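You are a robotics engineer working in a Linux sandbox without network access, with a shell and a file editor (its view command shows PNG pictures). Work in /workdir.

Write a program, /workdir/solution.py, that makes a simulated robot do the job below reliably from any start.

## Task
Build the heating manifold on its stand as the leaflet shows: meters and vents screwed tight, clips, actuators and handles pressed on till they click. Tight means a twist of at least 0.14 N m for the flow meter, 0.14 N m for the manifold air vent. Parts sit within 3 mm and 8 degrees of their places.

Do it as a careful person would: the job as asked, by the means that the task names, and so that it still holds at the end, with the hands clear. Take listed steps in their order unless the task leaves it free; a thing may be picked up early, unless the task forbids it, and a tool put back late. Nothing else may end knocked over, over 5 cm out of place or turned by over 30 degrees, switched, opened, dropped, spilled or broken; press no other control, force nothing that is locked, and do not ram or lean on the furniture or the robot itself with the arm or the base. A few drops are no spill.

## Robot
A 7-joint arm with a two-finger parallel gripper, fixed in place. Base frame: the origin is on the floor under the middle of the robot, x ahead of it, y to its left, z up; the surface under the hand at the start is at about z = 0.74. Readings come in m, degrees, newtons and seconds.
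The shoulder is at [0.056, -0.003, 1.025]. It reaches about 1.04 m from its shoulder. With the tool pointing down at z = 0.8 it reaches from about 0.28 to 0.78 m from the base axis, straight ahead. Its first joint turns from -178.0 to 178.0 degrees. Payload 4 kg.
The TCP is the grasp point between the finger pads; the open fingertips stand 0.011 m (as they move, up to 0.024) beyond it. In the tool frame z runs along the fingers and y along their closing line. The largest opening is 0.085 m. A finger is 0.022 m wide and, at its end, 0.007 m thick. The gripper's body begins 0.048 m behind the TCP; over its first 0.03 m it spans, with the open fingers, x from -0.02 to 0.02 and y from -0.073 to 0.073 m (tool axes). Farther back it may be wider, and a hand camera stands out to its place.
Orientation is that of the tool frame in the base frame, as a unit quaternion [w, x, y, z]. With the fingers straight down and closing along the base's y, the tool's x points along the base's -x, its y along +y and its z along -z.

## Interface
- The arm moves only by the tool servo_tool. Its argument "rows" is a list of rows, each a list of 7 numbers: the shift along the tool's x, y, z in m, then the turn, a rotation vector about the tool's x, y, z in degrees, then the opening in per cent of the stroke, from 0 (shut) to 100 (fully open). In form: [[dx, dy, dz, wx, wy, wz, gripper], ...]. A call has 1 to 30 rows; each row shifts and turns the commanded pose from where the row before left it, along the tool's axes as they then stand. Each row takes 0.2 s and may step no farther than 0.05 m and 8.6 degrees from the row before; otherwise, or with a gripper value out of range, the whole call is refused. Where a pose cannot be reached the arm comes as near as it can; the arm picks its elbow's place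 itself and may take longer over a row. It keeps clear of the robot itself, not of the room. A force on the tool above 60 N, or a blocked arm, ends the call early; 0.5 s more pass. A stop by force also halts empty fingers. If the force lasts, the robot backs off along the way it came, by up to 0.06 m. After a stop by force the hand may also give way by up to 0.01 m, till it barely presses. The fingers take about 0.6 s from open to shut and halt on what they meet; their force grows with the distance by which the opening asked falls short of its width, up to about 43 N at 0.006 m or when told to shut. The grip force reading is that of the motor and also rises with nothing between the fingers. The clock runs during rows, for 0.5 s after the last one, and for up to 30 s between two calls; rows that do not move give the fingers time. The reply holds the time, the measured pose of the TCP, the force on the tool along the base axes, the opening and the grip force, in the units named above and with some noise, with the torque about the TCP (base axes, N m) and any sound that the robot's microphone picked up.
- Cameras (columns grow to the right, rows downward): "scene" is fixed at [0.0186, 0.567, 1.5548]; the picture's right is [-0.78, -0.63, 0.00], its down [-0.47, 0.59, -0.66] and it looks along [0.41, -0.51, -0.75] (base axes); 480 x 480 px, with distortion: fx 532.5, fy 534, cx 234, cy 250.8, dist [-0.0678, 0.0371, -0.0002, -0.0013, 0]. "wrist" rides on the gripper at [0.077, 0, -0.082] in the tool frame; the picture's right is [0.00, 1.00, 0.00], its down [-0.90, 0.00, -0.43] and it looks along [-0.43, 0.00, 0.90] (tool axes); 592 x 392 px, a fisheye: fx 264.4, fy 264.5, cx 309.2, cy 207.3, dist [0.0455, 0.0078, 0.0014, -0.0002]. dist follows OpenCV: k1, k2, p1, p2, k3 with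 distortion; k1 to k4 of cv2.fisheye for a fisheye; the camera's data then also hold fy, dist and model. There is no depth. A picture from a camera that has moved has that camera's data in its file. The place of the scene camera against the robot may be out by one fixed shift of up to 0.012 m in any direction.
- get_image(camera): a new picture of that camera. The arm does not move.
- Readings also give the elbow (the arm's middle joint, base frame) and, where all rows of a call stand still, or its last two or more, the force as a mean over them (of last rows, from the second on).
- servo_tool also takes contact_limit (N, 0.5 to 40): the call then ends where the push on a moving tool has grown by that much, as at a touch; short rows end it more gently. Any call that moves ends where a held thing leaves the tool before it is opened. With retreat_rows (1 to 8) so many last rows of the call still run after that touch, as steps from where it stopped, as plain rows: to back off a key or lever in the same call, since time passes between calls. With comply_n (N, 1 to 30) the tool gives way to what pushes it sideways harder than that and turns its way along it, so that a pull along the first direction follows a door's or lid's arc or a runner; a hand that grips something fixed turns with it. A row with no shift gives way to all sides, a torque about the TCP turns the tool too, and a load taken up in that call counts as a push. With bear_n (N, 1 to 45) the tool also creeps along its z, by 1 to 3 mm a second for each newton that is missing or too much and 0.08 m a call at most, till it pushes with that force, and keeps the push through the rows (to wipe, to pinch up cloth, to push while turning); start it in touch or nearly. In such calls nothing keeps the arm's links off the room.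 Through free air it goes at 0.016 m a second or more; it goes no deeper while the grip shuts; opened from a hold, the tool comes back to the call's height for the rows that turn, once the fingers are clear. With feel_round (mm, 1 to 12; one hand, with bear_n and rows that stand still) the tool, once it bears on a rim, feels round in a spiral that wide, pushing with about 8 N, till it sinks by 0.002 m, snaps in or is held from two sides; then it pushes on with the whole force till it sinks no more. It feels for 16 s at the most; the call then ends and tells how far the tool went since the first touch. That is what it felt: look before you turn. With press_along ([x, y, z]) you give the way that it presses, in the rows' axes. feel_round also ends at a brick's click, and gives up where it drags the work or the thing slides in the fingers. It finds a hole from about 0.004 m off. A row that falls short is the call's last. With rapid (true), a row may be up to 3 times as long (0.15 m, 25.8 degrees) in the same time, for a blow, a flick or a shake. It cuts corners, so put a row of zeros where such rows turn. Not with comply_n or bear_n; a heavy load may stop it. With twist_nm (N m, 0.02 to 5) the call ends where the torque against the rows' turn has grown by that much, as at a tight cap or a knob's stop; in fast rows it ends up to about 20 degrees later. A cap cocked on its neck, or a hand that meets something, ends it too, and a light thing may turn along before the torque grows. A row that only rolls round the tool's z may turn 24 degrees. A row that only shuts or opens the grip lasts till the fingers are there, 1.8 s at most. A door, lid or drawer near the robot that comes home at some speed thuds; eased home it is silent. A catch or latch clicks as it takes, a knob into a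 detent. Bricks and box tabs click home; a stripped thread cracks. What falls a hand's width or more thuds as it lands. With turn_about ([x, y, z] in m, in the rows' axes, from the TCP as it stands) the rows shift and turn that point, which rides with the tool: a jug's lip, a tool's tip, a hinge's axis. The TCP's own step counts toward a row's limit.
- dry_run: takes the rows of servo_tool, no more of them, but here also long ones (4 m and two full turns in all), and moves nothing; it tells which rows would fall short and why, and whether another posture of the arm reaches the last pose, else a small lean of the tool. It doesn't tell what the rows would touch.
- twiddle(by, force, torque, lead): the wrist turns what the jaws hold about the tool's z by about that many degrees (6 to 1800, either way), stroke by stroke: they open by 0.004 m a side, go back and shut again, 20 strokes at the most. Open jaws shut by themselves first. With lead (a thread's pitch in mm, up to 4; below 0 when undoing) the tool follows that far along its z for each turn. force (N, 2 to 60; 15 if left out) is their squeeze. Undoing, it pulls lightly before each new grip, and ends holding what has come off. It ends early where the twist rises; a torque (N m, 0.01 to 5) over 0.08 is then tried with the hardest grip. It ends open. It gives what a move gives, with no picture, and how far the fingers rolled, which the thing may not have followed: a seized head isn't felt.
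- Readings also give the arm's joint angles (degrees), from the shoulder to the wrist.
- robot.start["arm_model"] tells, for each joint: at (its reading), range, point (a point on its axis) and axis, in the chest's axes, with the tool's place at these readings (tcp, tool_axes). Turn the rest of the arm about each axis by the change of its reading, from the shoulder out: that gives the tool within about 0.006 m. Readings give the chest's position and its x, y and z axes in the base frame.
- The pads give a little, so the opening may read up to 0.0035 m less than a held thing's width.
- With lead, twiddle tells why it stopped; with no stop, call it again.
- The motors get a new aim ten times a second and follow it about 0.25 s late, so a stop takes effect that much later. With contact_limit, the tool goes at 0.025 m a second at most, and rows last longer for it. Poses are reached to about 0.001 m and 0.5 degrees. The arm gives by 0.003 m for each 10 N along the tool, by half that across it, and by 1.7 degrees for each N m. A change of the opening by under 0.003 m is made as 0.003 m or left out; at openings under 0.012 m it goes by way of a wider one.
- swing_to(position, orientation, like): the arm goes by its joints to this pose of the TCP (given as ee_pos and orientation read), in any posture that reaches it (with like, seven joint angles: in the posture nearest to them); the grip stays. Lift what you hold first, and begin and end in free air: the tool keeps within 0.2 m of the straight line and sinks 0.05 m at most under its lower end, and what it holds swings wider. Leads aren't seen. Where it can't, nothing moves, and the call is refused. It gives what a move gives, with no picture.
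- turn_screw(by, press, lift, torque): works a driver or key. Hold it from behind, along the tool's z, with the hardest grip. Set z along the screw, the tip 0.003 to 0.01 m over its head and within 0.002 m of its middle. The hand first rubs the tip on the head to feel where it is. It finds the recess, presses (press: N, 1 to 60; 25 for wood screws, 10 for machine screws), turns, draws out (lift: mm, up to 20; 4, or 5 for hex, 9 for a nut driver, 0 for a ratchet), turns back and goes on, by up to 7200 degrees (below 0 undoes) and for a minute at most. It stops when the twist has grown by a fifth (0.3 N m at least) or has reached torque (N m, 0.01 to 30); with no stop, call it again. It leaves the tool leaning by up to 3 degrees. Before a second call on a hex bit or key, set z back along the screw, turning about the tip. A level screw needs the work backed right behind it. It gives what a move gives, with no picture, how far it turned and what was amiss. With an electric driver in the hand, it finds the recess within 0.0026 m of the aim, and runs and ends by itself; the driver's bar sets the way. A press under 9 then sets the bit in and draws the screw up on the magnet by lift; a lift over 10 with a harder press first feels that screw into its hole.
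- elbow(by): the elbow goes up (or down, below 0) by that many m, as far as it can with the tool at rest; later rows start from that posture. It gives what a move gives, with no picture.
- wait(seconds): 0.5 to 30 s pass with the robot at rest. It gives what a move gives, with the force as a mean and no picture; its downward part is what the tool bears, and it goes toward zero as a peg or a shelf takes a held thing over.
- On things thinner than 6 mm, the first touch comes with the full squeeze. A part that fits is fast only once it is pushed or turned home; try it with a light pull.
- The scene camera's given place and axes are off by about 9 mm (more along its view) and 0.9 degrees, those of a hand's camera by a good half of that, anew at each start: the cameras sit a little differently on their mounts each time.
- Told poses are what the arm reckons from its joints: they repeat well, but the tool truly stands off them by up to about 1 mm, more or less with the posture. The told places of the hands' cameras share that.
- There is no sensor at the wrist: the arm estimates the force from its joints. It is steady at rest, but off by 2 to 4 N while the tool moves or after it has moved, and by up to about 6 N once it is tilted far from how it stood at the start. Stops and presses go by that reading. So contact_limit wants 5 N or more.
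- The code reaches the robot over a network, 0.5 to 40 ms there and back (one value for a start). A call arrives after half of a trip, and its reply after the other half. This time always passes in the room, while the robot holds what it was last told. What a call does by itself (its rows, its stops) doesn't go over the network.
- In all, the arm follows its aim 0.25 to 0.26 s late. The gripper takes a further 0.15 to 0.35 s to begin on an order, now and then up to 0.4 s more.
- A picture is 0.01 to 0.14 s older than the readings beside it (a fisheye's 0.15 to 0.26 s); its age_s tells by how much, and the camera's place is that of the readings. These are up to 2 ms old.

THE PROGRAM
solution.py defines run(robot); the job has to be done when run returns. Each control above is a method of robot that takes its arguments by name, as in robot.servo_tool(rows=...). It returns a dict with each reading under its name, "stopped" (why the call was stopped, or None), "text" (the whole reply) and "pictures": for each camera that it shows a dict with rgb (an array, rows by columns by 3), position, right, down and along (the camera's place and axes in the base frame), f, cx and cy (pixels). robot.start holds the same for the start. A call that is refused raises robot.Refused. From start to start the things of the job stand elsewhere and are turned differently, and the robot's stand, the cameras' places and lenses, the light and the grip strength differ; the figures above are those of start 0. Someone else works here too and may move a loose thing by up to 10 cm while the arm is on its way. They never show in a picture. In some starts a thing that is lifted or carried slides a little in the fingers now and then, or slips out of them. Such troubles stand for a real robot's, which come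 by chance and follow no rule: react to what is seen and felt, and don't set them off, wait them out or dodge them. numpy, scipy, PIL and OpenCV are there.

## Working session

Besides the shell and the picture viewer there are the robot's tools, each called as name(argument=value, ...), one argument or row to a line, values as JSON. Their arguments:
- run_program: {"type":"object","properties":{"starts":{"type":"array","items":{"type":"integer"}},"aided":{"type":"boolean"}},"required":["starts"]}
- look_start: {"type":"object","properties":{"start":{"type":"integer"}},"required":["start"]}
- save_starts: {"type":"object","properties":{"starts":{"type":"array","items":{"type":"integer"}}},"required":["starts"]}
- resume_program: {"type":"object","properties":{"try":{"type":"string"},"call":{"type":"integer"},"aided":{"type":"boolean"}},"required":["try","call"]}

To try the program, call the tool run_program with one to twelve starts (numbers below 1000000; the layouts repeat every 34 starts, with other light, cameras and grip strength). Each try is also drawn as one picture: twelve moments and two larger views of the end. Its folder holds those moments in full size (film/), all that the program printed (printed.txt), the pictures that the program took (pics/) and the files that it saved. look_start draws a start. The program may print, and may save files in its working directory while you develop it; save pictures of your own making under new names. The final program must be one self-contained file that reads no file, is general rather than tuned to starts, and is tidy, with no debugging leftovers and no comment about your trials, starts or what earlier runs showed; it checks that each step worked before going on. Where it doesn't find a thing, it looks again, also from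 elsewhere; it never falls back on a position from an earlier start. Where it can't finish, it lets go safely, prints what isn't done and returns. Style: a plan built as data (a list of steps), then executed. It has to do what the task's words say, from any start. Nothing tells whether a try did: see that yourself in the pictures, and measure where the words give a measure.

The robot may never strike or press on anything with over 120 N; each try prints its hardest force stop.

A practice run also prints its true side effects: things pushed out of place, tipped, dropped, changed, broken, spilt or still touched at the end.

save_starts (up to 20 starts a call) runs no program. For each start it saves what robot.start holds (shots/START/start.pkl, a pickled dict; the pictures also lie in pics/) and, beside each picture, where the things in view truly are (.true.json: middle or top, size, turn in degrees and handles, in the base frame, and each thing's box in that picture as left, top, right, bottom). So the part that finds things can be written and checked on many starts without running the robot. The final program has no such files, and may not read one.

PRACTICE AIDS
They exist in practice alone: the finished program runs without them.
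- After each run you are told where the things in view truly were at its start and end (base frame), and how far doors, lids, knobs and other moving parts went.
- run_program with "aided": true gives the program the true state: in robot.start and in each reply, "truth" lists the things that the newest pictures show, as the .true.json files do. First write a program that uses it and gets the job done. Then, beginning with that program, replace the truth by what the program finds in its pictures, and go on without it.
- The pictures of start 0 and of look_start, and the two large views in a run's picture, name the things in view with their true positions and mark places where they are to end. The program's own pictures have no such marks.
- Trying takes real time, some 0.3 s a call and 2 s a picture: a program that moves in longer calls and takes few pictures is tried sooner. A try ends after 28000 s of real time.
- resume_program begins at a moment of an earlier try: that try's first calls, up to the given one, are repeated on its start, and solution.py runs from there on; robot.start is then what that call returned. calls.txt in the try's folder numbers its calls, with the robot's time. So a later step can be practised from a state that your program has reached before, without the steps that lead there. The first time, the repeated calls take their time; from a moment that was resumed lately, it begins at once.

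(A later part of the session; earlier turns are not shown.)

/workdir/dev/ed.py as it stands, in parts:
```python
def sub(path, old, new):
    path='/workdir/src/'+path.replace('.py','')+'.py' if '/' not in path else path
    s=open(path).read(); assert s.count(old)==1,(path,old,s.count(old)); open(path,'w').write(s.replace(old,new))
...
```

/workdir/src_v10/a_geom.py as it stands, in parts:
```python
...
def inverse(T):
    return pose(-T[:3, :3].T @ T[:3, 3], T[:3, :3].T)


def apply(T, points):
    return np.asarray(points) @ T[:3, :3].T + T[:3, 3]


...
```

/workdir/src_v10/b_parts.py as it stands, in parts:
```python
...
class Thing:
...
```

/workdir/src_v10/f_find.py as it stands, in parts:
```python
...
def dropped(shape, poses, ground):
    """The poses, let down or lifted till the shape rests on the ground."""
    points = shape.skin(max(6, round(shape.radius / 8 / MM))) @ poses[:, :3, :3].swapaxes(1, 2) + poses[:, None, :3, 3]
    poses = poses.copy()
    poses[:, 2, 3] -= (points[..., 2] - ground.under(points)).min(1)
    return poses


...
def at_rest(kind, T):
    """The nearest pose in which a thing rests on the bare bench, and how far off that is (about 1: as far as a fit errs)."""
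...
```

```bash
cd /workdir; cat src/e_plan*
```

```text
# ---------------------------------------------------------------- choosing grasps and places

MOST_LEAN = 58
PLAY = 6 * MM
SHOVE_OPENINGS = 0, 0.036, 0.05, 0.064, 0.078
ATTITUDES, POKES = (np.array([turn(Z, way) @ turn(Y, lean) @ turn(Z, roll - way) @ DOWN for lean in leans
                              for way in np.arange(0, 360, step if lean else 360) for roll in range(0, 360, 30)])
                    for leans, step in (((0, 18, 36), 45), ((0, 12, 24, 36, 47, 57), 22.5)))


@dataclass
class Grasp:
    """The tool's pose in the part's frame, the part's width there, and how the hand gets to it where the part lies."""
    G: np.ndarray
    width: float
    cost: float
    opening: float = 0.0
    joints: np.ndarray = None


@dataclass
class Move:
    """A grasp, and the pose to which the part is taken with it."""
    grasp: Grasp
    T: np.ndarray
    joints: np.ndarray
    cost: float


@dataclass
class Shove:
    """Where the hand comes down and in which posture, where it slides to get at a part, its opening, and the part's way."""
    first: np.ndarray
    joints: np.ndarray
    at_part: np.ndarray
    opening: float
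    way: np.ndarray
    cost: float


@functools.lru_cache(None)
def grasp_table(kind):
    """All grasps that the part's own shape allows: tool poses, widths, costs and a number shared by those much alike."""
    rows, room = [], 0 if kind in SMALL_PARTS else 2.2
    for rank, (axis, point, width) in enumerate(kind.grips):
        side = X if axis is Z else np.cross(axis, -Z)
        fingers, links = finger_shapes(round(width + 3 + 2 * room))
        skin, tip = kind.shape.skin(4), fingertip(width * MM) / MM
        for pitch, roll in itertools.product(range(0, 360, 5), (0, 180)):
            attitude = at(*point) @ pose(axes=np.c_[side, axis, np.cross(side, axis)]) @ turn(Y, pitch) @ turn(Z, roll)
            for depth, offset in itertools.product((3, 5, 8, 12), (0, -3, 3, -6, 6)):
                G = attitude @ at(offset, 0, depth - tip)
                inside = apply(inverse(G), skin)
                if inside[:, 2].min() > -0.04 and fingers.outside(inside).min() > room * MM and links.outside(inside).min() > 0:
                    cost = 0.15 * rank + 3 / min(depth, 11 - abs(offset)) + 0.03 * abs(offset) - 0.01 * depth
                    rows.append((G, width * MM, cost, hash((pitch, roll, width, pitch == 0 and point[2] - depth)) % 10 ** 12))
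    G, width, cost, attitude = (np.array(column) for column in zip(*rows))
    n = max(kind.spins // 2, 1)
    return ((spins_of(kind, np.eye(4))[:n, None] @ G).reshape(-1, 4, 4), np.tile(width, n), np.tile(cost, n),
            (attitude * n + np.arange(n)[:, None]).ravel().astype(int))


def lean_of(axes):
    """The angle between the tool's z and straight down, for an array of poses."""
    return np.degrees(np.arccos(-axes[..., 2, 2].clip(-1, 1)))


def grasps(thing, terrain, rest=np.eye(4), lean=MOST_LEAN, most=16):
    """The best ways to pick a thing up that let the hand lean by lean at most once the thing is turned to a rest."""
    G, width, cost, attitude = grasp_table(thing.kind)
    k = np.nonzero(-G[:, :3, 2] @ rest[2, :3] > np.cos(np.radians(lean + 1)))[0]
    floor = apply(rest, thing.kind.shape.corners)[:, 2].min() + 1.3 * MM
    for w in set(width):
        k = k[(width[k] != w) | (lowest_of_hand(rest @ G[k], w) > floor)]
    tools, after = thing.T @ G[k], rest @ G[k]
    cost = cost[k] + (lean_of(tools) / 80) ** 2 + (lean_of(after) / 80) ** 2 + 2 * np.abs(tools[:, 2, 1]) + 2 * np.abs(after[:, 2, 1])
    order = np.argsort(cost)
    order = order[(lean_of(tools[order]) < MOST_LEAN) & (np.abs(tools[order, 2, 1]) < 0.55)]
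    found = {}
    for batch in np.array_split(order, len(order) // 800 + 1):
        for w, play in itertools.product(set(width[k[batch]]), (PLAY, PLAY * 0.6)):
            some = np.array([i for i in batch[width[k[batch]] == w] if attitude[k[i]] not in found], int)
            strain, joints = terrain.strain(tools[some], w, w + 2 * play)
            for j in np.argsort(strain + cost[some])[:np.isfinite(strain).sum()]:
                i = some[j]
                found.setdefault(attitude[k[i]], Grasp(G[k[i]], w, cost[i] + strain[j] + (play < PLAY), w + 2 * play, joints[j]))
        if len(found) >= 2 * most:
            break
    return sorted(found.values(), key=lambda grasp: grasp.cost)[:most]


def moves(picks, goals, costs, terrain):
    """The ways to take the part to one of the goal poses with one of the grasps, the best first."""
    found = []
    for grasp in picks:
        tools = goals @ grasp.G
        k = np.nonzero((lean_of(tools) < MOST_LEAN) & (np.abs(tools[:, 2, 1]) < 0.55))[0]
        strain, joints = terrain.strain(tools[k], grasp.width, grasp.width + PLAY * 1.4)
        total = grasp.cost + strain + costs[k] + np.abs(joints - grasp.joints).sum(1) / 600
        found += [Move(grasp, goals[k[i]], joints[i], total[i]) for i in np.nonzero(np.isfinite(total))[0]]
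    return sorted(found, key=lambda move: move.cost)


def spins_of(kind, T):
    return np.array([T @ turn(Z, 360 * k / kind.spins) for k in range(kind.spins)])


def levelled(kind, T):
    """The same pose of a round part, but named so that its x is level; a ring's z points up."""
    if kind is RING and T[2, 2] < -0.5:
        T = T @ pose(kind.shape.centre) @ UPSIDE_DOWN @ pose(-kind.shape.centre)
    return T @ turn(Z, -heading((T[2, 1], T[2, 0]))) if kind.spins > 2 and abs(T[2, 2]) < 0.8 else T


def free_spots(stand, terrain):
    """Bare places on the bench, beside the stand and in easy reach, and how unhandy each is."""
    grid = np.array(list(itertools.product(np.arange(-0.48, 0.49, 0.04), np.arange(-0.16, 0.17, 0.04), [0])))
    spots = apply(stand, grid[np.abs(grid[:, 0]) > 0.22])
    reach = np.linalg.norm((spots - SHOULDER)[:, :2], axis=1)
    cost = (np.abs(reach - 0.52) / 0.14) ** 2 + (terrain.under(spots, 60) > BENCH + MM)
    good = (terrain.under(spots, 44) < BENCH + MM) & (reach < 0.7)
    return spots[good], cost[good]


def move_to_seat(thing, seat, terrain):
    picks = grasps(thing, terrain, lean=0, most=40) if thing.kind.stands else grasps(thing, terrain)
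    goals = spins_of(thing.kind, seat)
    return next(iter(moves(picks, goals, np.zeros(len(goals)), terrain)), None)


def move_to_bench(thing, picks, rest, stand, terrain, will_do=lambda thing: True):
    """The best move with one of the grasps to a free spot, in a rest, from which the thing will do."""
    spots, costs = free_spots(stand, terrain)
    costs = costs + 2 * np.linalg.norm(spots - thing.centre, axis=1)
    yaws, tried = range(0, 360, 30), []
    for batch in np.array_split(np.argsort(costs), len(spots) // 12 + 1) if picks else ():
        goals = np.array([thing.kind.resting(rest, spot, yaw) for spot in spots[batch] for yaw in yaws]).reshape(-1, 4, 4)
        for move in moves(picks, goals, np.repeat(costs[batch], len(yaws)), terrain):
            if terrain.gap(move.T[None], thing.kind.shape.skin(10), 14)[0] < -2 * MM:
                continue
            if not any(np.abs(move.T[:3, :3] - T[:3, :3]).max() < 0.1 and np.abs(move.T - T)[:3, 3].max() < 0.07 for T in tried):
                if will_do(Thing(thing.kind, move.T)):
                    return move
                tried.append(move.T)
                if len(tried) > 30:
                    return None
    return None


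def move_aside(thing, stand, later, picks=None, terrain=None):
    """A move to a spot that is free in a later terrain, with given grasps or with those that the present one allows."""
    moves_by_rest = (move_to_bench(thing, picks or grasps(thing, terrain, rest), rest, stand, later) for rest in thing.kind.rests)
    return next(filter(None, moves_by_rest), None)


def move_toward_seat(thing, seat, stand, terrain):
    """A move that leaves the thing where one move fewer takes it to its seat: stood upright, or laid more handily."""
    def move(what, rest, will_do):
        return move_to_bench(what, grasps(what, terrain, rest), rest, stand, terrain, will_do)

    first, *others = thing.kind.rests
    if thing.kind.stands and not move(thing, first, bool):
        handier = others[:np.argmin([abs(thing.T[2, 2] - rest[2, 2]) for rest in others])]
        ways = [(rest, lambda there: move(there, first, bool)) for rest in others] + [(rest, bool) for rest in handier]
        return next(filter(None, (move(thing, *way) for way in ways)), None)
    return move(thing, first, lambda there: move_to_seat(there, seat, terrain))


def slid(tools, ways):
    tools = tools.copy()
    tools[:, :3, 3] += ways
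    return tools


def free_slides(tools, ways, opening, hollows):
    """The numbers of the tool poses from which the hand may slide, each along its way."""
    k = np.arange(len(tools))
    for share in (1, 0.5, 0.25, 0.75, 0.125, 0.375, 0.625, 0.875):
        k = k[hollows.room_for_hand(slid(tools[k], ways[k] * share), opening, opening)]
    return k


class Shover:
    """Finds how to slide a thing over the bench, pushed by the shut fingertips or pinched in any way between them."""

    def __init__(self, thing, terrain, whole):
        self.thing, self.beside, self.whole = thing, Hollows(terrain), Hollows(whole)
        self.points = apply(thing.T, thing.kind.shape.skin(4))
        tips = shift(*thing.centre[:2]) @ POKES @ shift(z=-fingertip(0))
        tips[:, 2, 3] += self.points[:, 2].min() + 3 * MM - lowest_of_hand(tips, 0)
        self.tips = tips[np.isfinite(postures(tips)[1].min(1))]

    def behind(self, way):
        """Tool poses with the shut fingertips behind the thing or in its hollow, their ways, and their costs."""
        to, ahead, aside, found = self.points - self.thing.centre, unit(way), np.cross(unit(way), Z), []
        for off, back in itertools.product((0, -0.008, 0.008), np.arange(-0.07, 0.02, 0.006)):
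            along = (to @ ahead - back)[np.abs(to @ aside - off) < 0.008]
            gap = along[along > -7 * MM].min(initial=1)
            if 8 * MM < gap < 36 * MM:
                tools = slid(self.tips, aside * off + ahead * back)
                cost = np.abs(tools[:, :3, 0] @ ahead) + 2 * np.maximum(-tools[:, :3, 2] @ ahead, 0) + 50 * gap + 150 * abs(off)
                found.append((tools, np.tile(way + ahead * (gap - 6 * MM), (len(tools), 1)), cost))
        return map(np.concatenate, zip(*found))

    def around(self, way):
        """As behind, with the thing between the fingers."""
        level = self.tips[np.abs(self.tips[:, 2, 1]) < 0.2]
        offs = np.array(list(itertools.product((0, -7, 7, -14, 14), (0, -5, 5)))) * MM
        tools = np.concatenate([slid(level, level[:, :3, :2] @ off * (1, 1, 0)) for off in offs])
        return tools, np.tile(way, (len(tools), 1)), 1.5 + 100 * np.abs(offs).sum(1).repeat(len(level))

    def best(self, way, opening):
        """The best shove along a way with an opening of the fingers, or None."""
        tools, ways, costs = self.around(way) if opening else self.behind(way)
        costs, body = costs + lean_of(tools) / 30, hand_points(round(opening / MM), round(opening / MM))[1]
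        order = np.argsort(costs)
        order = order[(self.beside.top if opening else self.beside).gap(slid(tools, ways)[order], body[::25], 2) > 3 * MM]
        for batch in np.array_split(order, len(order) // 300 + 1):
            batch = batch[self.whole.room_for_hand(tools[batch], opening, opening)]
            batch = batch[free_slides(tools[batch], ways[batch], opening, self.beside)]
            if opening:
                batch = batch[np.isfinite(self.beside.top.strain(slid(tools[batch], ways[batch]), opening, opening)[0])]
            for entry in (0, 0.02, 0.04, 0.07):
                out = -unit(tools[batch, :3, 2] * (1, 1, 0) + 1e-9) * entry
                k = self.whole.top.room_for_hand(slid(tools[batch], out), opening, opening)
                k = k[free_slides(tools[batch[k]], out[k], opening, self.whole)] if entry else k
                firsts, k = slid(tools[batch[k]], out[k]), batch[k]
                cost, joints = self.whole.top.strain(firsts, opening, opening)
                for stop in (tools[k], slid(tools[k], ways[k])):
                    q, awkward = postures(stop)
                    cost += np.where(np.abs(q - joints[:, None]).max(-1) < 45, awkward, np.inf).min(1, initial=np.inf) / 2
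                    cost += 2 * (self.beside.gap(stop, body[::3], 6) < 6 * MM)
                cost += costs[k] + 40 * entry
                if np.isfinite(cost).any():
                    i = cost.argmin()
                    return Shove(firsts[i], joints[i], tools[k[i]], opening, way, cost[i])
        return None

    def toward_room(self, stand):
        """The shortest shove to, or toward, where the thing can be picked up. If need be, it may glance off a low edge."""
        thing, terrain = self.thing, self.beside.top
        core = self.points - unit((self.points - thing.centre) * (1, 1, 0)) * 2.5 * MM
        core = core[self.beside.over(core, 2) > -2.5 * MM]
        y = apply(inverse(stand), thing.centre)[1]
        front, back = min(-0.22, y - MM), max(0.36, y + MM)
        lengths = (0.02, 0.04, 0.07, 0.1, 0.15, 0.22, 0.3) if len(core) and len(self.tips) else ()
        for edge, length in itertools.product((2.5 * MM, 12.5 * MM), lengths):
            found = []
            for direction in range(0, 360, 30):
                way = apply(turn(Z, direction), stand[:3, 0] * length)
                path = np.array([pose(way * share) for share in np.linspace(0.05, 1, 20)])
                there = Thing(thing.kind, path[-1] @ thing.T)
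                x, y, _ = apply(inverse(stand), there.centre)
                if abs(x) < 0.58 and front < y < back and self.beside.gap(path, core, 0).min() > -edge:
                    picks = grasps(there, terrain, there.T, most=4)
                    shoves = (self.best(unit(way) * min(length, 0.1 if opening else 0.07), opening) for opening in SHOVE_OPENINGS)
                    if len(picks) == 4 and (shove := next(filter(None, shoves), None)):
                        found.append((shove.cost + picks[-1].cost, shove))
            if found:
                return min(found, key=lambda pair: pair[0])[1]
        return None
```

```bash
cd /workdir; cat src/f_find*; cat tmp/z2.py; cat tmp/z.py
```

```text
# ---------------------------------------------------------------- finding things by their colours

GONE, SURE, PLAIN = 0.2, 0.42, 0.7


def tones(rgb, bare):
    """Chroma and log lightness of each pixel against the bench around it; a mask tells where the bench may be bare."""
    small = cv2.resize(rgb, None, fx=0.25, fy=0.25, interpolation=cv2.INTER_AREA)
    light = np.log(small.mean(-1) + 6)
    bare = bare[2::4, 2::4]
    plain = bare if bare.sum() > 200 else small.mean(-1) > 25
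    grey = np.median(small[plain], 0)
    for limit in (0.06, 0.03):
        tint = np.linalg.norm(chroma(small * grey.mean() / grey), axis=-1)
        plain = plain & (tint <= max(limit, np.percentile(tint[plain], 20)))
        grey = np.median(small[plain], 0)
    v, u = (np.indices(light.shape) - np.reshape(light.shape, (2, 1, 1)) / 2) / len(light)
    terms, level = np.stack([u * 0 + 1, u, v, u * u, u * v, v * v], -1), np.log(grey.mean() + 6)
    for spread in (0.25, 0.2, 0.15):
        A = (terms * (plain * np.exp(-0.5 * ((light - level) / spread) ** 2))[..., None]).reshape(-1, 6).T
        level = terms @ np.linalg.solve(A @ terms.reshape(-1, 6) + np.diag([1e-6] + [5] * 5), A @ light.ravel())
    for spread in (0.12, 0.1):
        weight = bare * (tint < 0.03) * np.exp(-0.5 * ((light - level) / spread) ** 2)
        total, mass = (cv2.GaussianBlur(a, (0, 0), 7) for a in (weight * (light - level), weight))
        level = level + total / (mass + 0.1)
    level = cv2.resize(np.float32(level), rgb.shape[1::-1])
    rgb = cv2.GaussianBlur(rgb, (0, 0), 0.6)
    balanced, glare = rgb * (grey.mean() / grey), 0.25 * ramp(rgb.mean(-1), 205, 250)
    balanced += ramp(rgb, 232, 250) * (balanced.max(-1, keepdims=True) - balanced)
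    return chroma(balanced * (110 / np.exp(level))[..., None]), np.log(balanced.mean(-1) + 6) - level + glare


def likenesses(colour, light):
    """Each pixel's number in a palette, and the log likelihood of each entry of the palette for each material.

    Vague is as good as the best material, the floor nearly as good as the best dull one."""
    steps = np.array([0.003, 0.003, 0.05])
    cells = np.round(np.dstack([colour, light]) / steps).reshape(-1, 3)
    _, first, numbers = np.unique(cells @ (1e6, 1e3, 1), return_index=True, return_inverse=True)
    palette, found = cells[first] * steps, []
    for a, b, lightness, *spread in MATERIAL_LOOKS[:VAGUE]:
        along, off = unit((a, b)) if abs(a) > 0.1 else unit((1, 0.5)), palette - (a, b, lightness)
        d2 = ((np.c_[off[:, :2] @ along, off[:, :2] @ (-along[1], along[0]), off[:, 2]] / spread) ** 2).sum(1)
        found.append(np.log((1 + d2 / 5) ** -4 / np.prod(spread) + 8))
    found[0] = np.logaddexp(found[0], found[MATERIAL_INDEX["shade"]] - 1)
    found += [np.max(found, 0), np.max(found[:MATERIAL_INDEX["brass"]], 0) - 1]
    return numbers.astype(np.min_scalar_type(len(palette))), np.float32(found)


def grain(colour, light):
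    """How plainly an edge runs through each pixel, as a complex number whose angle is twice that of the edge."""
    layers = np.float32(np.dstack([light, colour * 3]))
    slope = (cv2.Sobel(layers, -1, 0, 1) - 1j * cv2.Sobel(layers, -1, 1, 0)) / 8
    doubled = (slope ** 2).sum(-1) / ((np.abs(slope) ** 2).sum(-1) + 0.06 ** 2)
    doubled = np.dstack([doubled.real, doubled.imag])
    return np.int8(60 * (cv2.GaussianBlur(doubled, (0, 0), 0.6) + cv2.GaussianBlur(doubled, (0, 0), 2.5))).reshape(-1, 2)


class Study:
    """A view, with the likeness of each pixel to each material and with what the known things account for."""

    def __init__(self, view, bodies, stand=None):
        rows, columns = view.rgb.shape[:2]
        pixels = np.stack(np.meshgrid(np.arange(0.5, columns, 2), np.arange(0.5, rows, 2)), -1).reshape(-1, 2)
        self.view, self.rays, self.usable = view, np.float32(view.rays(pixels)), view.shows(pixels)
        self.layers, self.reach = {}, None
        self.bench = np.float32(BENCH - view.eye[2]) / self.rays[:, 2].clip(None, -0.2)
        self.on_bench = self.rays[:, 2] < -0.2
        if stand is not None:
            self.on_bench &= BENCH_TOP.outside(apply(inverse(stand), view.eye + self.rays * self.bench[:, None])) < 0
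        looks = tones(np.float32(view.rgb), self.picture(self.usable & (self.render(bodies)[1] == 0)))
        (self.entry, self.likeness), self.grain = likenesses(*looks), grain(*looks)

    def picture(self, values):
        """A picture of full size from one value per ray."""
        return values.reshape(len(self.view.rgb) // 2, -1).repeat(2, 0).repeat(2, 1)

    def render(self, bodies):
        """The depth and the material that the bodies, the hand and the bench give to each ray."""
        depth, material = self.bench.copy(), np.where(self.on_bench, 0, FLOOR)
        for shape, T in hiding(bodies)(self.view):
            if (shape, T.tobytes()) not in self.layers:
                d, m, _, which = first_hits(self.view, self.rays, [(shape, T)])
                k = np.nonzero(which == 0)[0]
                self.layers[shape, T.tobytes()] = np.int32(k), np.float32(d[k]), np.uint8(m[k])
            k, d, m = self.layers[shape, T.tobytes()]
            nearer = d < depth[k]
            depth[k[nearer]], material[k[nearer]] = d[nearer], m[nearer]
        return depth, material

    def expecting(self, bodies):
        """This study, with the bodies as the known things."""
        depth, material = self.render(bodies)
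        reach = (depth + 6 * MM) ** 2 * self.usable
        if not np.array_equal(reach, self.reach):
            self.reach, self.known = reach, np.zeros(len(self.entry), np.float32)
            for m in np.unique(material):
                there = cv2.dilate(self.picture(np.uint8(material == m)), np.ones((3, 3))).ravel()
                np.maximum(self.known, self.likeness[m].take(self.entry) * there, out=self.known)
        return self

    def locate(self, points):
        """The pixel of each point, exactly and by its number, and whether nothing known hides the point."""
        (rows, columns, _), pixels, to = self.view.rgb.shape, self.view.project(points), points - np.float32(self.view.eye)
        x, y = (np.int32(pixels[..., k] + 0.5).clip(0, size - 1) for k, size in enumerate((columns, rows)))
        return pixels, y * columns + x, np.einsum("...k,...k", to, to) < self.reach.take(y // 2 * (columns // 2) + x // 2)

    def like(self, material, numbers):
        return self.likeness.take(np.int32(material) * self.likeness.shape[1] + self.entry.take(numbers))

    def grain_at(self, numbers):
        return (self.grain.take(numbers, 0) / np.float32(60)).view(np.complex64)[..., 0]

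    def gain(self, points, material):
        """How much better than the known things a material at each point accounts for its pixel, and if it shows."""
        _, numbers, shown = self.locate(points)
        return (self.like(material, numbers) - self.known.take(numbers)).clip(-3, 3) * shown, shown

    def edges_along(self, points, directions):
        pixels, numbers, shown = self.locate(points)
        way = (self.view.project(points + directions * MM) - pixels) @ [1, 1j]
        return (self.grain_at(numbers) * way.conj() ** 2).real / (np.abs(way) ** 2 + 0.02) * shown

    def clarity(self, points):
        """How well points are seen from here: 1 at an easy distance and angle, falling to 0."""
        to = self.view.eye - points
        distance = np.linalg.norm(to, axis=-1)
        return np.minimum(0.35 / distance, 1) ** 2 * ramp(to[..., 2] / distance, 0.25, 0.6) * self.locate(points)[2]


def evidence(shape, poses, studies):
    """For each pose, the gain summed over all that shows of the shape, and the share of the shape that shows."""
    points, normals, material = shape.facets
    R = np.float32(poses[:, :3, :3])
    placed = points @ R.swapaxes(1, 2) + np.float32(poses[:, None, :3, 3])
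    total, seen = np.zeros(len(poses)), np.zeros(len(poses))
    for study in studies:
        toward = np.float32(unit(study.view.eye - placed.mean(1)))
        facing = np.maximum(np.einsum("nk,nkj->nj", toward, R) @ normals.T, 0)
        gain, shown = study.gain(placed, material)
        total, seen = total + (gain * facing).sum(1), seen + (shown * facing).sum(1)
    return total, seen


def edge_evidence(shape, poses, studies):
    """For each pose, how well the pictures' edges run along those of the shape."""
    points, directions, sides, sharp = shape.ridges
    R, origins, total = np.float32(poses[:, :3, :3]), np.float32(poses[:, :3, 3]), 0
    for study in studies:
        toward = np.einsum("nk,nkj->nj", np.float32(study.view.eye) - origins, R) - np.float32(shape.centre)
        one, other = toward @ sides[:, 0].T > 0, toward @ sides[:, 1].T > 0
        drawn = (one != other) + np.float32(0.4) * (one & other & sharp)
        n, k = np.nonzero(drawn)
        turned = [np.einsum("nij,nj->ni", R[n], a[k]) for a in (points, directions)]
        total = total + np.bincount(n, study.edges_along(turned[0] + origins[n], turned[1]) * drawn[n, k], len(R)) / drawn.sum(1).mean()
    return total


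def clearest(studies, shape, centre, most):
    probes = centre + np.array([(0, 0, 1), (1, 0, 0.5), (-1, 0, 0.5), (0, 1, 0.5), (0, -1, 0.5)]) * min(shape.radius, 0.1) * [0.6, 0.6, 0.3]
    clarity = np.array([study.clarity(probes).mean() for study in studies])
    return [studies[i] for i in np.argsort(-clarity)[:most] if clarity[i] > 0.2 * clarity.max()]


def peaks(heat, grid, least, apart):
    """The points of a grid at which the heat is greatest, in its order."""
    while heat.max() > least:
        place = grid[np.unravel_index(heat.argmax(), heat.shape)]
        yield place
        heat[np.linalg.norm(grid - place, axis=-1) < apart] = 0


def upturned_actuators(studies, grid):
    """Points of a grid over which the two rims of an actuator's collar show; it is as grey as the bench."""
    collars, total, mass = np.float32(grid + Z * 50 * MM), 0, 0.3
    for study in studies:
        clarity, rims = study.clarity(collars), []
        clear = clarity > 0.1
        for spin, radius in itertools.product(range(0, 360, 30), (12.8 * MM, 20 * MM)):
            out, along = np.float32(turn(Z, spin)[:3, :2].T)
            rims.append(study.edges_along(collars[clear] + out * radius, along))
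        mass = mass + clarity * clear
        clarity[clear] *= np.mean(rims, 0)
        total = total + clarity * clear
    return itertools.islice(peaks(total / mass, grid, 0.4, 0.03), ACTUATOR.count)


def likely_places(kind, studies, grid):
    """Points of a grid on the bench at which the kind's colours show and are not accounted for, the likeliest first."""
    if kind is ACTUATOR:
        yield from upturned_actuators(studies, grid)
    shape = kind.shape
    points = np.float32(grid + Z * apply(kind.resting(kind.rests[0], (0, 0, 0)), shape.facets[0])[:, 2].mean())
    materials, total, mass = [MATERIAL_INDEX[name] for name in kind.colours], 0, 0.3
    for study in studies:
        clarity, numbers = study.clarity(points)[..., None], study.locate(points)[1][..., None]
        own = study.like(materials, numbers)
        plain = ramp(own - study.like(VAGUE, numbers), -1.5, -0.5) * ramp(own - study.known.take(numbers), 0.3, 2)
        total, mass = total + clarity * plain * (0.1 + np.abs(study.grain_at(numbers))), mass + clarity
    cell = np.linalg.norm(grid[0, 1] - grid[0, 0])
    heat = np.atleast_3d(cv2.GaussianBlur(np.float32(total / mass), (0, 0), shape.radius / 2.5 / cell)).prod(-1) ** (1 / len(materials))
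    yield from peaks(heat, grid, 0.004, min(shape.radius * 1.2, 0.07))


def dropped(shape, poses, ground):
    """The poses, let down or lifted till the shape rests on the ground."""
    points = shape.skin(max(6, round(shape.radius / 8 / MM))) @ poses[:, :3, :3].swapaxes(1, 2) + poses[:, None, :3, 3]
    poses = poses.copy()
    poses[:, 2, 3] -= (points[..., 2] - ground.under(points)).min(1)
    return poses


def search(kind, place, studies, ground):
    """The pose near a place that best fits the colours and edges in the pictures."""
    rng, shape = np.random.default_rng(0), kind.shape
    extent = np.maximum(np.ptp(shape.corners, axis=0) / 2, max(0.015, shape.radius / 4))

    def shaken(poses, count, way, yaw, tilt):
        poses = poses.repeat(count, 0)
        keep = (np.arange(len(poses)) % count > 0)[:, None]
        R = Rotation.from_rotvec(keep * rng.normal(0, (tilt, tilt, yaw), (len(poses), 3)), degrees=True).as_matrix()
        centres = np.einsum("nij,nj->ni", poses[:, :3, :3], shape.centre + keep * rng.normal(0, way * extent, (len(poses), 3)))
        centres += poses[:, :3, 3]
        poses[:, :3, :3] = R @ poses[:, :3, :3]
        poses[:, :3, 3] = centres - poses[:, :3, :3] @ shape.centre
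        return dropped(shape, poses, ground)

    starts = np.array([kind.resting(rest, place, yaw) for rest in kind.rests for yaw in range(0, 360, 15)])
    samples, spread, edge_weight = (4000, 0.6, 10) if kind is CLIP else (2000, 0.45, 3)     # a clip is thin, and like a shadow
    count = samples // len(starts)
    poses = shaken(starts, count, spread, 5, 0)
    for keep, scale in ((24, 1), (16, 0.7), (10, 0.5), (6, 0.3), (3, 0.15), (1, 0)):
        score = (evidence(shape, poses, studies)[0] + edge_weight * edge_evidence(shape, poses, studies)).reshape(-1, count)
        best = np.argsort(-score.max(1))[:keep]
        poses, count = poses[best * count + score[best].argmax(1)], 400 // keep
        if scale:
            poses = shaken(poses, count, 0.22 * scale, 8 * scale, 4 * scale * bool(kind.grips))
    return poses[0]


def hiding(bodies):
    """What may hide a thing in a view: the given bodies and the hand."""
    return lambda view: [*bodies, *((shape, view.tool) for shape in hand_in_view(round(view.width / MM)))]


def respun(kind, T, like):
    """The same pose of a round part, but named so that it is not spun against another."""
    return T @ turn(Z, heading(T[:3, :3].T @ like[:3, 0])) if kind.spins > 2 else T


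def judged(kind, T, studies):
    """A thing in that pose, with how well colours and edges bear it out (about 1 if they do) and how much of it shows."""
    (colours,), (seen,) = evidence(kind.shape, T[None], studies)
    colours, edges = colours / (seen + 0.25), np.max(edge_evidence(kind.shape, T[None], studies), initial=0) / (seen + 0.25)
    if "black" in kind.colours:             # black in the light looks like a shadow, but for its sharp edges
        colours, edges = colours + 1.5, min(edges, 0.85) ** 3
    if kind in (METER, VENT) and T[2, 2] > 0.98:            # upright, they turn their sides from the light
        colours += 0.7
    if kind is ACTUATOR:                    # white in the shade looks like the bench, and so does the grey collar
        upturned = ramp(seen, 1, 1.4) * (T[2, 2] < -0.98)
        colours += (0.8 * ramp(seen, 0.6, 0.95) + 1.4 * upturned) * ramp(edges, 0.15, 0.5)
    return Thing(kind, T, float(max(colours, 0) * edges / kind.plain), float(seen))


def at_rest(kind, T):
    """The nearest pose in which a thing rests on the bare bench, and how far off that is (about 1: as far as a fit errs)."""
    T = levelled(kind, T)
    rest = min(kind.rests, key=lambda rest: angle(T[2, :3], rest[2, :3]))
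    lift = apply(T, kind.shape.corners)[:, 2].min() - BENCH
    level = kind.resting(rest, np.r_[apply(T, kind.shape.centre)[:2], BENCH], heading(T[:3, :3] @ rest[0, :3]))
    return level, max(lift / (2.5 * MM), angle(T[2, :3], rest[2, :3]) / (3 if kind is METER else 5))


def refined(kind, T, studies, bodies):
    """The thing near a pose, fitted to the edges in the clearest of the studies."""
    near = clearest(studies, kind.shape, apply(T, kind.shape.centre), 5)
    views, others, level, off, support = [study.view for study in near], hiding(bodies), T, 0, 0
    if kind.grips and len(near) > 1:
        free, support = fit(kind.shape, T, views, (3, 3, 1.5, 2, 2, 5), others)
        T = respun(kind, free, T)
        level, off = at_rest(kind, T) if kind in SMALL_PARTS else (T, np.inf)
    if near and off < 3:
        steps = (4, 8) if kind is CLIP else (4,) if len(near) == 1 and kind in SMALL_PARTS else ()
        offsets = [0 * X] + [way * step * MM for way in (X, -X, Y, -Y) for step in steps]
        fits = [fit(kind.shape, pose(offset) @ level, views, (3, 3, 0, 0, 0, 5), others, (6, 3) if level is T else (5, 3))
                for offset in offsets]
        best = max(fits, key=lambda result: result[1] + 0.03 * (result is fits[0]))
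        if off < 1 or best[1] > 0.9 * support:
            T = respun(kind, best[0], level)
    return judged(kind, T, near)


def either_way(kind, T, studies, bodies):
    """As refined; but a bar looks much the same end for end, in the other colour and, when lying, on its other side."""
    thing = refined(kind, T, studies, bodies)
    near = clearest(studies, kind.shape, thing.centre, 5)
    if kind not in BARS.values() or len(near) < 2:
        return thing
    if kind is not max(BARS.values(), key=lambda bar: evidence(bar.shape, thing.T[None], near)[0][0]):
        return Thing(kind, T, 0, thing.seen)
    if thing.T[2, 2] < 0.8:
        thing = max(thing, refined(kind, thing.T @ UPSIDE_DOWN, studies, bodies), key=lambda bar: bar.sure)
    return max(thing, refined(kind, thing.T @ turn(Z, 180), studies, bodies), key=lambda bar: fit(
        BAR_ENDS, bar.T, [study.view for study in near], (0.5,) * 6, hiding([*bodies, bar.body]), (3,))[1])


def find(kind, count, studies, grid, ground, bodies, sockets=(), possible=lambda place: True):
    """What may be things of a kind that the known bodies do not account for, the surest first; also those in sockets."""
    studies = [study.expecting(bodies) for study in studies]
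    found = [refined(kind, T, studies, bodies) for T in sockets]
    places = filter(possible, likely_places(kind, studies, grid) if studies else ())
    for tried, place in enumerate(itertools.islice(places, count + 10)):
        good = [thing for thing in found if thing.sure > SURE]
        if len(good) >= count and tried > count + 1:
            break
        near = clearest(studies, kind.shape, place, 3)
        if near and not any(kind.shape.outside(apply(inverse(thing.T), place + Z * 0.01)) < 0.012 for thing in good):
            new = either_way(kind, search(kind, place, near, ground), studies, bodies)
            if not any(new.sure <= thing.sure and overlap(new, thing) for thing in found):
                found = [thing for thing in found if not overlap(new, thing)] + [new]
    return sorted(found, key=lambda thing: -thing.sure)


def overlap(one, other):
    inside = other.kind.shape.outside(apply(inverse(other.T) @ one.T, one.kind.shape.facets[0])) < 2 * MM
    return inside.mean() > 0.2 or np.linalg.norm(one.centre - other.centre) < 0.012
from tmp.z import *
sc=scene(); h=sc.all(HANDLES['blue'])[0]; m=sc.mount
for ns in ((731,734),(780,784),(826,829),(833,836),(839,842),(845,848),(851,854),(857,860)):
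    S=[sc.study(view(D[n],m)) for n in ns]
    t=sc.rejudged(h,S,True); h.T=t.T
    terrain=sc.terrain(h); stand=sc.stand.T
    self=Shover(h,terrain,sc.terrain()); s=self.toward_room(stand)
    print(ns,round(t.sure,2),np.round(t.centre/MM,1),round(heading(t.T[:3,0]),1),round(angle(t.T[:3,2],Z),1),round(90-angle(t.T[:3,0],Z),1),'low',round((self.points[:,2].min()-BENCH)/MM,1),s and (round(s.cost,1),s.opening,np.round(s.way/MM)))
    if ns==(851,854):
        thing=h
        core = self.points - unit((self.points - thing.centre) * (1, 1, 0)) * 2.5 * MM
        core = core[self.beside.over(core, 2) > -2.5 * MM]
        print(len(core),len(self.points))
        for length in (0.02,0.04,0.07,0.1):
            for direction in range(0,360,30):
                way = apply(turn(Z, direction), stand[:3, 0] * length)
                path = np.array([pose(way * share) for share in np.linspace(0.05, 1, 20)])
                there = Thing(thing.kind, path[-1] @ thing.T)
                g=self.beside.gap(path, core, 0).min()
                picks = grasps(there, terrain, there.T, most=4)
                print('   ',length,direction,round(g/MM,1),len(picks),[bool(self.best(unit(way) * min(length, 0.1 if opening else 0.07), opening)) for opening in SHOVE_OPENINGS] if g>-12.5*MM else '')
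from tmp.u import *
import dev.lib as L, time
L.log=lambda *a:None
KINDS=[STAND,LEAFLET_ROOM,*BARS.values(),*FITTINGS,*SMALL_PARTS]
def kind_of(name,radius=None): return min([k for k in KINDS if k.name==name],key=lambda k:abs(k.shape.radius-(radius or 0)))
run='049_start180'
D={d['n']:d for d in load(run)}
def scene():
    m,things=pickle.load(open('tmp/y_%s.pkl'%run,'rb'))
    sc=Scene(None); sc.mount=m; sc.things=[Thing(kind_of(n,r),T,loose=kind_of(n,r) in SMALL_PARTS) for n,r,T in things]; sc.stand=sc.things[0]
    sc.unknown=[(BEYOND_BENCH,sc.stand.T)]
    for c in BARS: sc.all(BARS[c])[0].T=sc.stand.T@at(0,BAR_Y[c],BAR_Z[c])
    for clip,st in zip(sc.all(CLIP),PLAN[1]): clip.T=sc.all(st.on)[0].T@st.place; clip.loose=False
    sc.forget(sc.all(ACTUATOR)[0]); sc.forget(sc.all(HANDLES['red'])[0]); sc.forget(sc.all(RING)[1])
    return sc
if __name__=='__main__':
  sc=scene(); h=sc.all(HANDLES['blue'])[0]; m=sc.mount
  def show(tag,t): print(tag,round(t.sure,2),round(t.seen,2),np.round(t.centre/MM,1),round(heading(t.T[:3,0]),1),round(angle(t.T[:3,2],Z),1),round(heading(t.T[:3,2]),1))
  show('survey',h)
  for ns in ((833,836),(851,854)):
    S=[sc.study(view(D[n],m)) for n in ns]
    t=sc.rejudged(h,S,True); show(str(ns),t); h.T=t.T
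    terrain=sc.terrain(h)
    for rest in h.kind.rests:
        g=grasps(h,terrain,rest); print('  rest',len(g),[(round(x.cost,1),round(x.width/MM),int(lean_of(h.T@x.G))) for x in g[:4]])
    g=grasps(h,terrain,h.T); print('  asis',len(g),[(round(x.cost,1),round(x.width/MM),int(lean_of(h.T@x.G))) for x in g[:4]])
    seat=sc.all(BARS['blue'])[0].T@PLAN[2][0].place
    t0=time.time(); mv=move_toward_seat(h,seat,sc.stand.T,terrain); print('  toward',mv and (mv.cost,np.round(mv.T[:3,3]/MM)),time.time()-t0)
    t0=time.time(); mv=move_aside(h,sc.stand.T,terrain,terrain=terrain); print('  aside',mv and (mv.cost,np.round(mv.T[:3,3]/MM)),time.time()-t0)
    t0=time.time(); sv=Shover(h,terrain,sc.terrain()); s=sv.toward_room(sc.stand.T); print('  shove',len(sv.tips),s and (s.cost,s.opening,np.round(s.way/MM)),time.time()-t0)
```

```bash
cd /workdir; cat src/i_job*; cat runs/051_start182/printed.txt | cut -c1-600 | head -60
```

```text
# ---------------------------------------------------------------- the job

@dataclass(eq=False)
class Step:
    """One part to mount: on what and where, from how high it is lowered and how high it may then stand (mm), how it is fixed."""
    kind: Kind
    on: Kind
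    place: np.ndarray
    lead_in: float
    proud: float
    fix: object = None


PLAN = [
    [Step(BARS[c], STAND, at(0, BAR_Y[c], BAR_Z[c]), 45, 4) for c in BARS],
    [Step(CLIP, bar, at(x, 0, -11) @ turn(Z, 90), 38, 5, Hand.press) for bar in BARS.values() for x in (-SADDLE_X, SADDLE_X)],
    [Step(HANDLES[c], BARS[c], at(STEM_X, 0, 23), 18, 6, Hand.press) for c in BARS],
    [Step(METER, BARS["red"], at(x, 0, 16), 22, 8, Hand.screw) for x in PORTS_X],
    [Step(RING, BARS["red"], at(x, 0, 40), 48, 4) for x in PORTS_X],
    [Step(VENT, bar, at(VENT_X, 0, 16), 22, 8, Hand.screw) for bar in BARS.values()],
    [Step(ACTUATOR, BARS["blue"], at(x, 0, 19), 18, 5, Hand.press) for x in PORTS_X],
]
STEPS = [step for stage in PLAN for step in stage]
TRIES = 6
ON_TUBE = 33 * MM                       # a ring that stops lower than this over its seat is round the meter's tube


class Job:
    def __init__(self, robot):
        self.arm = Arm(robot)
        self.scene = Scene(self.arm)
        self.hand = Hand(self.arm, self.scene)
        self.done = {}

    def base(self, step):
        return next((thing for thing in self.scene.all(step.on) if not thing.loose), None)

    def seat(self, step):
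        base = self.base(step)
        return (base.T if base else self.seat(next(other for other in STEPS if other.kind is step.on))) @ step.place

    def seated(self, step, thing):
        """Whether a part stands on the seat of a step."""
        kind, seat = step.kind, self.seat(step)
        offs = [apply(T, kind.shape.corners) - apply(seat, kind.shape.corners)
                for T in spins_of(kind, respun(kind, levelled(kind, thing.T), seat))]
        return any(np.abs(off[:, :2]).max() < 3 * MM and -3 * MM < off[:, 2].min() and off[:, 2].max() < step.proud * MM for off in offs)

    def free_seats(self):
        return [Thing(step.kind, self.seat(step)) for step in STEPS if step not in self.done and self.base(step)]

    def loose(self, *kinds):
        return [thing for thing in self.scene.things if thing.loose and thing.kind in kinds]

    def terrain_when_built(self, *without):
        return Terrain(self.scene.bodies(*without) + [(step.kind.shape, self.seat(step)) for step in STEPS], self.scene.mishaps)

    def put_aside(self, thing):
        """Take a part to a free spot. Returns whether that could be done."""
        scene = self.scene
        for looked in (False, True):
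            thing.T, terrain = levelled(thing.kind, thing.T), scene.terrain(thing)
            move = thing in scene.things and move_aside(thing, scene.stand.T, self.terrain_when_built(thing), terrain=terrain)
            if not move or np.abs(move.T - thing.T)[:3, 3].max() < 0.03:
                return False
            if not looked:
                scene.examine(thing.centre, thing)
        log('ASIDE', thing.kind.name, np.round(thing.centre / MM), np.round(move.T[:3, 3] / MM))  # DBG
        self.hand.shift_thing(thing, move)
        return True

    def shut_in(self, thing):
        """Whether a part lies where the manifold would make it hard to pick up."""
        if thing not in self.scene.things or np.linalg.norm(thing.centre - self.scene.stand.centre) > 0.25:
            return False
        thing.T = levelled(thing.kind, thing.T)
        now, later = (min([grasp.cost for grasp in grasps(thing, terrain, thing.T, most=2)], default=np.inf)
                      for terrain in (self.scene.terrain(thing), self.terrain_when_built(thing, *self.loose(*BARS.values()))))
        log('  room', thing.kind.name, np.round((inverse(self.scene.stand.T) @ thing.T)[:3, 3] / MM), round(now, 1), round(later, 1))  # DBG
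        return later > min(now + 2.5, 8)

    def clear_room(self):
        """Move the parts that the manifold would shut in."""
        for _ in range(4):
            moved = [self.attempt(self.move_away, thing) for thing in self.loose(*SMALL_PARTS) if self.shut_in(thing)]
            if all(result is False for result in moved):
                return

    def move_away(self, thing):
        return self.put_aside(thing) or self.push_aside(thing)

    def next_move(self, step, thing):
        """The next move of a part toward its seat, and whether it ends there."""
        thing.T, seat, terrain = levelled(thing.kind, thing.T), self.seat(step), self.scene.terrain(thing)
        move = move_to_seat(thing, seat, terrain)
        return move or move_toward_seat(thing, seat, self.scene.stand.T, terrain), move is not None

    def push_aside(self, thing):
        """Push a part to where it lies more handily. Returns whether that could be done."""
        scene, thing.tries = self.scene, 0
        for looked in (False, True):
            movable = thing in self.loose(*SMALL_PARTS) and thing.on_bench
            shove = movable and Shover(thing, scene.terrain(thing), scene.terrain()).toward_room(scene.stand.T)
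            if not shove:
                return False
            if not looked:
                scene.examine(thing.centre, thing)
        log('PUSH', thing.kind.name, np.round(thing.centre / MM), shove.opening, np.round(shove.way / MM), int(lean_of(shove.first)), np.round((shove.at_part - shove.first)[:3, 3] / MM))  # DBG
        self.hand.shove(thing, shove)
        scene.examine(thing.centre, thing)
        return True

    def make_room(self, thing):
        """Move a thing that can't be taken as it lies, or one next to it. Returns whether that could be done."""
        near = [other for other in self.loose(*SMALL_PARTS) if np.linalg.norm(other.centre - thing.centre) < 0.1]
        near.sort(key=lambda other: np.linalg.norm(other.centre - thing.centre))
        return any(map(self.put_aside, near)) or any(map(self.push_aside, near))

    def in_the_way(self, step):
        """The other loose parts that lie on the seat of a step; of the bars, also one that lies beneath it."""
        skin = apply(self.seat(step), step.kind.shape.skin(6))
        return [thing for thing in self.loose(*SMALL_PARTS, *BARS.values()) if thing.kind is not step.kind and (
            Terrain([thing.body]).under(skin, 2) > (skin[:, 2] - MM if thing.kind in SMALL_PARTS else BENCH + MM)).any()]

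    def clear_seat(self, step):
        for thing in self.in_the_way(step):
            if not self.put_aside(thing) and thing in self.scene.things and thing.kind in SMALL_PARTS:
                raise Setback(f"the place of the {step.kind.name} is not free")

    def choose(self, step):
        """The part for a step that is nearest to its seat and can be picked up, if any can."""
        scene, seat = self.scene, self.seat(step)
        if not self.loose(step.kind):
            scene.search_for(step.kind, np.r_[seat[:2, 3], BENCH], self.free_seats())
        parts = sorted(self.loose(step.kind), key=lambda thing: np.linalg.norm(thing.centre - seat[:3, 3]))
        if not parts:
            scene.enough[step.kind] = 0.65 * scene.enough.get(step.kind, SURE)
            raise Setback(f"no {step.kind.name} is found")
        return next((thing for thing in parts if len(parts) == 1 or self.seated(step, thing) or self.next_move(step, thing)[0]), parts[0])

    def get_ready(self, step):
        """Move a part till one more move takes it to its seat, with a close look before each. Returns it and that move.

        One that stands on the seat needs no move, unless it has been tried in vain as it stands."""
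        scene, thing = self.scene, None
        for _ in range(10):
            thing = thing if thing in scene.things else self.choose(step)
            scene.examine(thing.centre, thing, thing.kind.shape.radius)
            if thing not in scene.things or thing.tries >= 2 and self.push_aside(thing):
                continue
            move, last = (None, True) if not thing.tries and self.seated(step, thing) else self.next_move(step, thing)
            thing.tries += bool(move or last)
            log('MOVE', thing.kind.name, last, *(['cost %.1f' % move.cost, 'lean', int(lean_of(thing.T @ move.grasp.G)), int(lean_of(move.T @ move.grasp.G)), 'w', round(move.grasp.width / MM), np.round(thing.centre / MM), int(angle(thing.T[:3, 2], Z)), np.round(move.T[:3, 3] / MM)] if move else ['NONE']))  # DBG
            if last:
                return thing, move
            if move:
                self.hand.shift_thing(thing, move)
            elif not self.make_room(thing):
                break
        raise Setback(f"no {step.kind.name} can be brought to its place")

    def fit_on(self, step, move):
        """Lower the part in the hand onto its seat, aiming anew if it does not go on."""
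        hand, spin, height = self.hand, inverse(self.seat(step)) @ move.T, step.lead_in * MM
        for again in range(3):
            view = hand.carry(self.seat(step) @ spin, move.joints, height)
            seat, self.arm.heard = self.scene.refitted(self.base(step), view, hand.load) @ step.place @ spin, ""
            over = hand.lower_to(seat, height, 0.008)
            if step.kind is RING and step.proud * MM < over < ON_TUBE:
                if hand.slide_down(seat):
                    return
                break
            if over > step.proud * MM and again and step.on is not STAND:
                over -= hand.feel_in()
                log('  felt', round(over / MM, 1))  # DBG
            if -6 * MM < over < step.proud * MM:
                return hand.let_go(shift(z=max(over, 0)) @ seat)
            hand.draw_up(height - over + 0.01, 20 if step.on is STAND else 12, 3 * MM)
        raise Setback(f"the {step.kind.name} does not go on")

    def mount(self, step):
        """Set a part on and fix it. Till it is fixed it counts as loose, so that a later try may take it off again."""
        self.clear_seat(step)
        thing, move = self.get_ready(step)
        self.arm.heard = ""
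        try:
            if move:
                self.hand.pick(thing, move.grasp)
                self.fit_on(step, move)
                thing.tries = 0
        except Stuck:
            if np.linalg.norm(thing.centre - apply(self.seat(step), step.kind.shape.centre)) > step.proud * MM:
                raise
            self.arm.heard = "snap"         # it has taken hold on its seat already
        if step.fix:
            step.fix(self.hand, thing)
        thing.T, thing.loose = shift(z=(self.seat(step) - thing.T)[2, 3]) @ thing.T, False
        self.done[step] = thing
        self.scene.view()  # DBG
        log('DONE', step.kind.name, STEPS.index(step), 'resume', self.arm.robot.n - 1)  # DBG
        keep('scene', [(x.kind.name, x.kind.shape.radius, x.T, x.loose) for x in self.scene.things], self.scene.mount, {STEPS.index(s): self.scene.things.index(self.done[s]) for s in self.done}, self.arm.robot.n - 1)  # DBG

    def check_bars(self):
        """Measure how the bars sit, and make room for the next steps. A bar that does not sit right is to be mounted anew."""
        scene = self.scene
        studies = [scene.study(view) for view in scene.measure_manifold()]
        for step in [step for step in PLAN[0] if step in self.done]:
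            now = scene.rejudged(self.done[step], studies)
            log('  bar', round(now.sure, 2), np.round((inverse(self.seat(step)) @ now.T)[:3, 3] / MM, 1), round(angle(now.T[:3, 0], self.seat(step)[:3, 0]), 1), round(angle(now.T[:3, 2], Z), 1), self.seated(step, now))  # DBG
            if now.sure < GONE or not self.seated(step, now):
                self.done.pop(step).loose = True
        if not self.adrift():
            if scene.missing():
                scene.search_bench()
            self.clear_room()

    def adrift(self):
        """The parts that were fitted to a bar which has since left its saddles."""
        return [step for step in self.done if not self.base(step)]

    def check_clips(self):
        """Something has popped: press the clips once more. One that is gone is to be mounted anew."""
        for step in [step for step in self.done if step.kind is CLIP]:
            self.arm.heard = ""
            if not self.hand.bear_down(self.done[step]):
                self.scene.forget(self.done.pop(step))
        self.arm.popped = False

    def attempt(self, action, *arguments):
        """What an action returns, or None after a setback."""
        try:
            return action(*arguments)
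        except TROUBLES as setback:
            print("Setback:", setback)
            log('SETBACK', setback, '' if isinstance(setback, Setback) else 'BUG ' + __import__('traceback').format_exc())  # DBG
        for _ in range(3):
            with contextlib.suppress(*TROUBLES):
                return self.hand.recover(self.free_seats())

    def due(self):
        """The steps that are left of the first unfinished stage."""
        return next(filter(None, ([step for step in stage if step not in self.done] for stage in PLAN)), [])

    def build(self):
        self.scene.survey()
        self.clear_room()
        tries = dict.fromkeys(STEPS, 0)
        while not self.adrift() and (steps := [step for step in self.due() if tries[step] < 2 * TRIES]):
            step = min(steps, key=lambda step: (tries[step] // TRIES, len(self.in_the_way(step))))
            tries[step] += 1
            self.attempt(self.mount, step)
            if popped := self.arm.popped:
                self.attempt(self.check_clips)
            if popped or step in PLAN[0] and any(other is not step for other in self.done):
                self.attempt(self.check_bars)


def run(robot):
    robot = Proxy(robot)  # DBG
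    job = Job(robot)
    try:
        job.build()
        job.hand.stand_clear()
    except TROUBLES as setback:
        print("Given up:", setback)
        log('GIVEN UP', __import__('traceback').format_exc())  # DBG
    left = [step.kind.name for step in STEPS if step not in job.done or step in job.adrift()]
    print("Not done: " + ", ".join(left) if left else "The manifold is built.")
time_s: 2210.0
ee_pos: [0.0792, 0.5742, 0.8708]
orientation: [-0.244, 0.799, 0.519, 0.181]
contact_force: [-2.4, -0.9, 0.4]
moment: [-0.22, -0.26, -0.25]
gripper_width: 0.0141
gripper_force: 19.1
joint angles: [89.7, 31.4, 1.4, 114.6, -24.8, -1.4, 2.3]
elbow: [0.067, 0.2191, 1.384]
chest position: [-0.0, -0.0003, 1.0247]
chest axes: [[1.0, 0.0, 0.0], [0.0, 1.0, 0.0], [0.0, 0.0, 1.0]]
```

```bash
cd /workdir; cat dev/ed.py; cat > tmp/e.py <<'EOF'
from dev.ed import *
sub('e_plan','''        y = apply(inverse(stand), thing.centre)[1]
''','''        y, level = apply(inverse(stand), thing.centre)[1], at_rest(thing.kind, thing.T)[0]
''')
sub('e_plan','''there = Thing(thing.kind, path[-1] @ thing.T)''','''there = Thing(thing.kind, dropped(thing.kind.shape, path[-1:] @ level, self.beside.ground)[0])''')
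EOF
./py -m tmp.e; time ./py -m tmp.z2 2>&1 | grep -v "^    " | head -30
```

```text
def sub(path, old, new):
    path='/workdir/src/'+path.replace('.py','')+'.py' if '/' not in path else path
    s=open(path).read(); assert s.count(old)==1,(path,old,s.count(old)); open(path,'w').write(s.replace(old,new))
def between(path,a,b,new):
    path='/workdir/src/'+path.replace('.py','')+'.py' if '/' not in path else path
    s=open(path).read(); assert s.count(a)==1,(a,s.count(a)); i=s.index(a); j=s.index(b,i+1) if b else len(s); open(path,'w').write(s[:i]+new+s[j:])
(731, 734) 0.15 [462.6 -33.4 747.6] 168.9 90.0 -0.0 low -0.0 (np.float64(1.9), 0, array([ -0., -20.,   0.]))
(780, 784) 1.24 [471.  -34.5 749.7] -170.6 89.0 -7.9 low 0.7 (np.float64(1.9), 0, array([ -0., -20.,   0.]))
(826, 829) 1.23 [470.7 -34.5 750. ] -170.4 89.9 -8.4 low 1.1 (np.float64(1.9), 0, array([ -0., -20.,   0.]))
(833, 836) 1.24 [470.8 -34.6 750.2] -170.6 89.3 -8.3 low 1.2 (np.float64(1.9), 0, array([ -0., -20.,   0.]))
(839, 842) 1.23 [470.6 -34.3 749.6] -170.2 90.4 -8.7 low 0.7 (np.float64(2.5), 0.036, array([-17., -10.,   0.]))
(845, 848) 1.28 [470.8 -34.5 749.6] -170.3 89.9 -7.4 low 0.9 (np.float64(1.9), 0, array([ -0., -20.,   0.]))
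(851, 854) 1.21 [470.7 -34.4 749.8] -170.5 90.1 -8.4 low 1.0 (np.float64(1.9), 0, array([ -0., -20.,   0.]))
260 260
(857, 860) 1.23 [470.9 -34.7 749.2] -170.1 91.6 -8.3 low 0.2 (np.float64(1.9), 0, array([ -0., -20.,   0.]))
real	0m38.372s
user	0m37.362s
sys	0m0.458s
```

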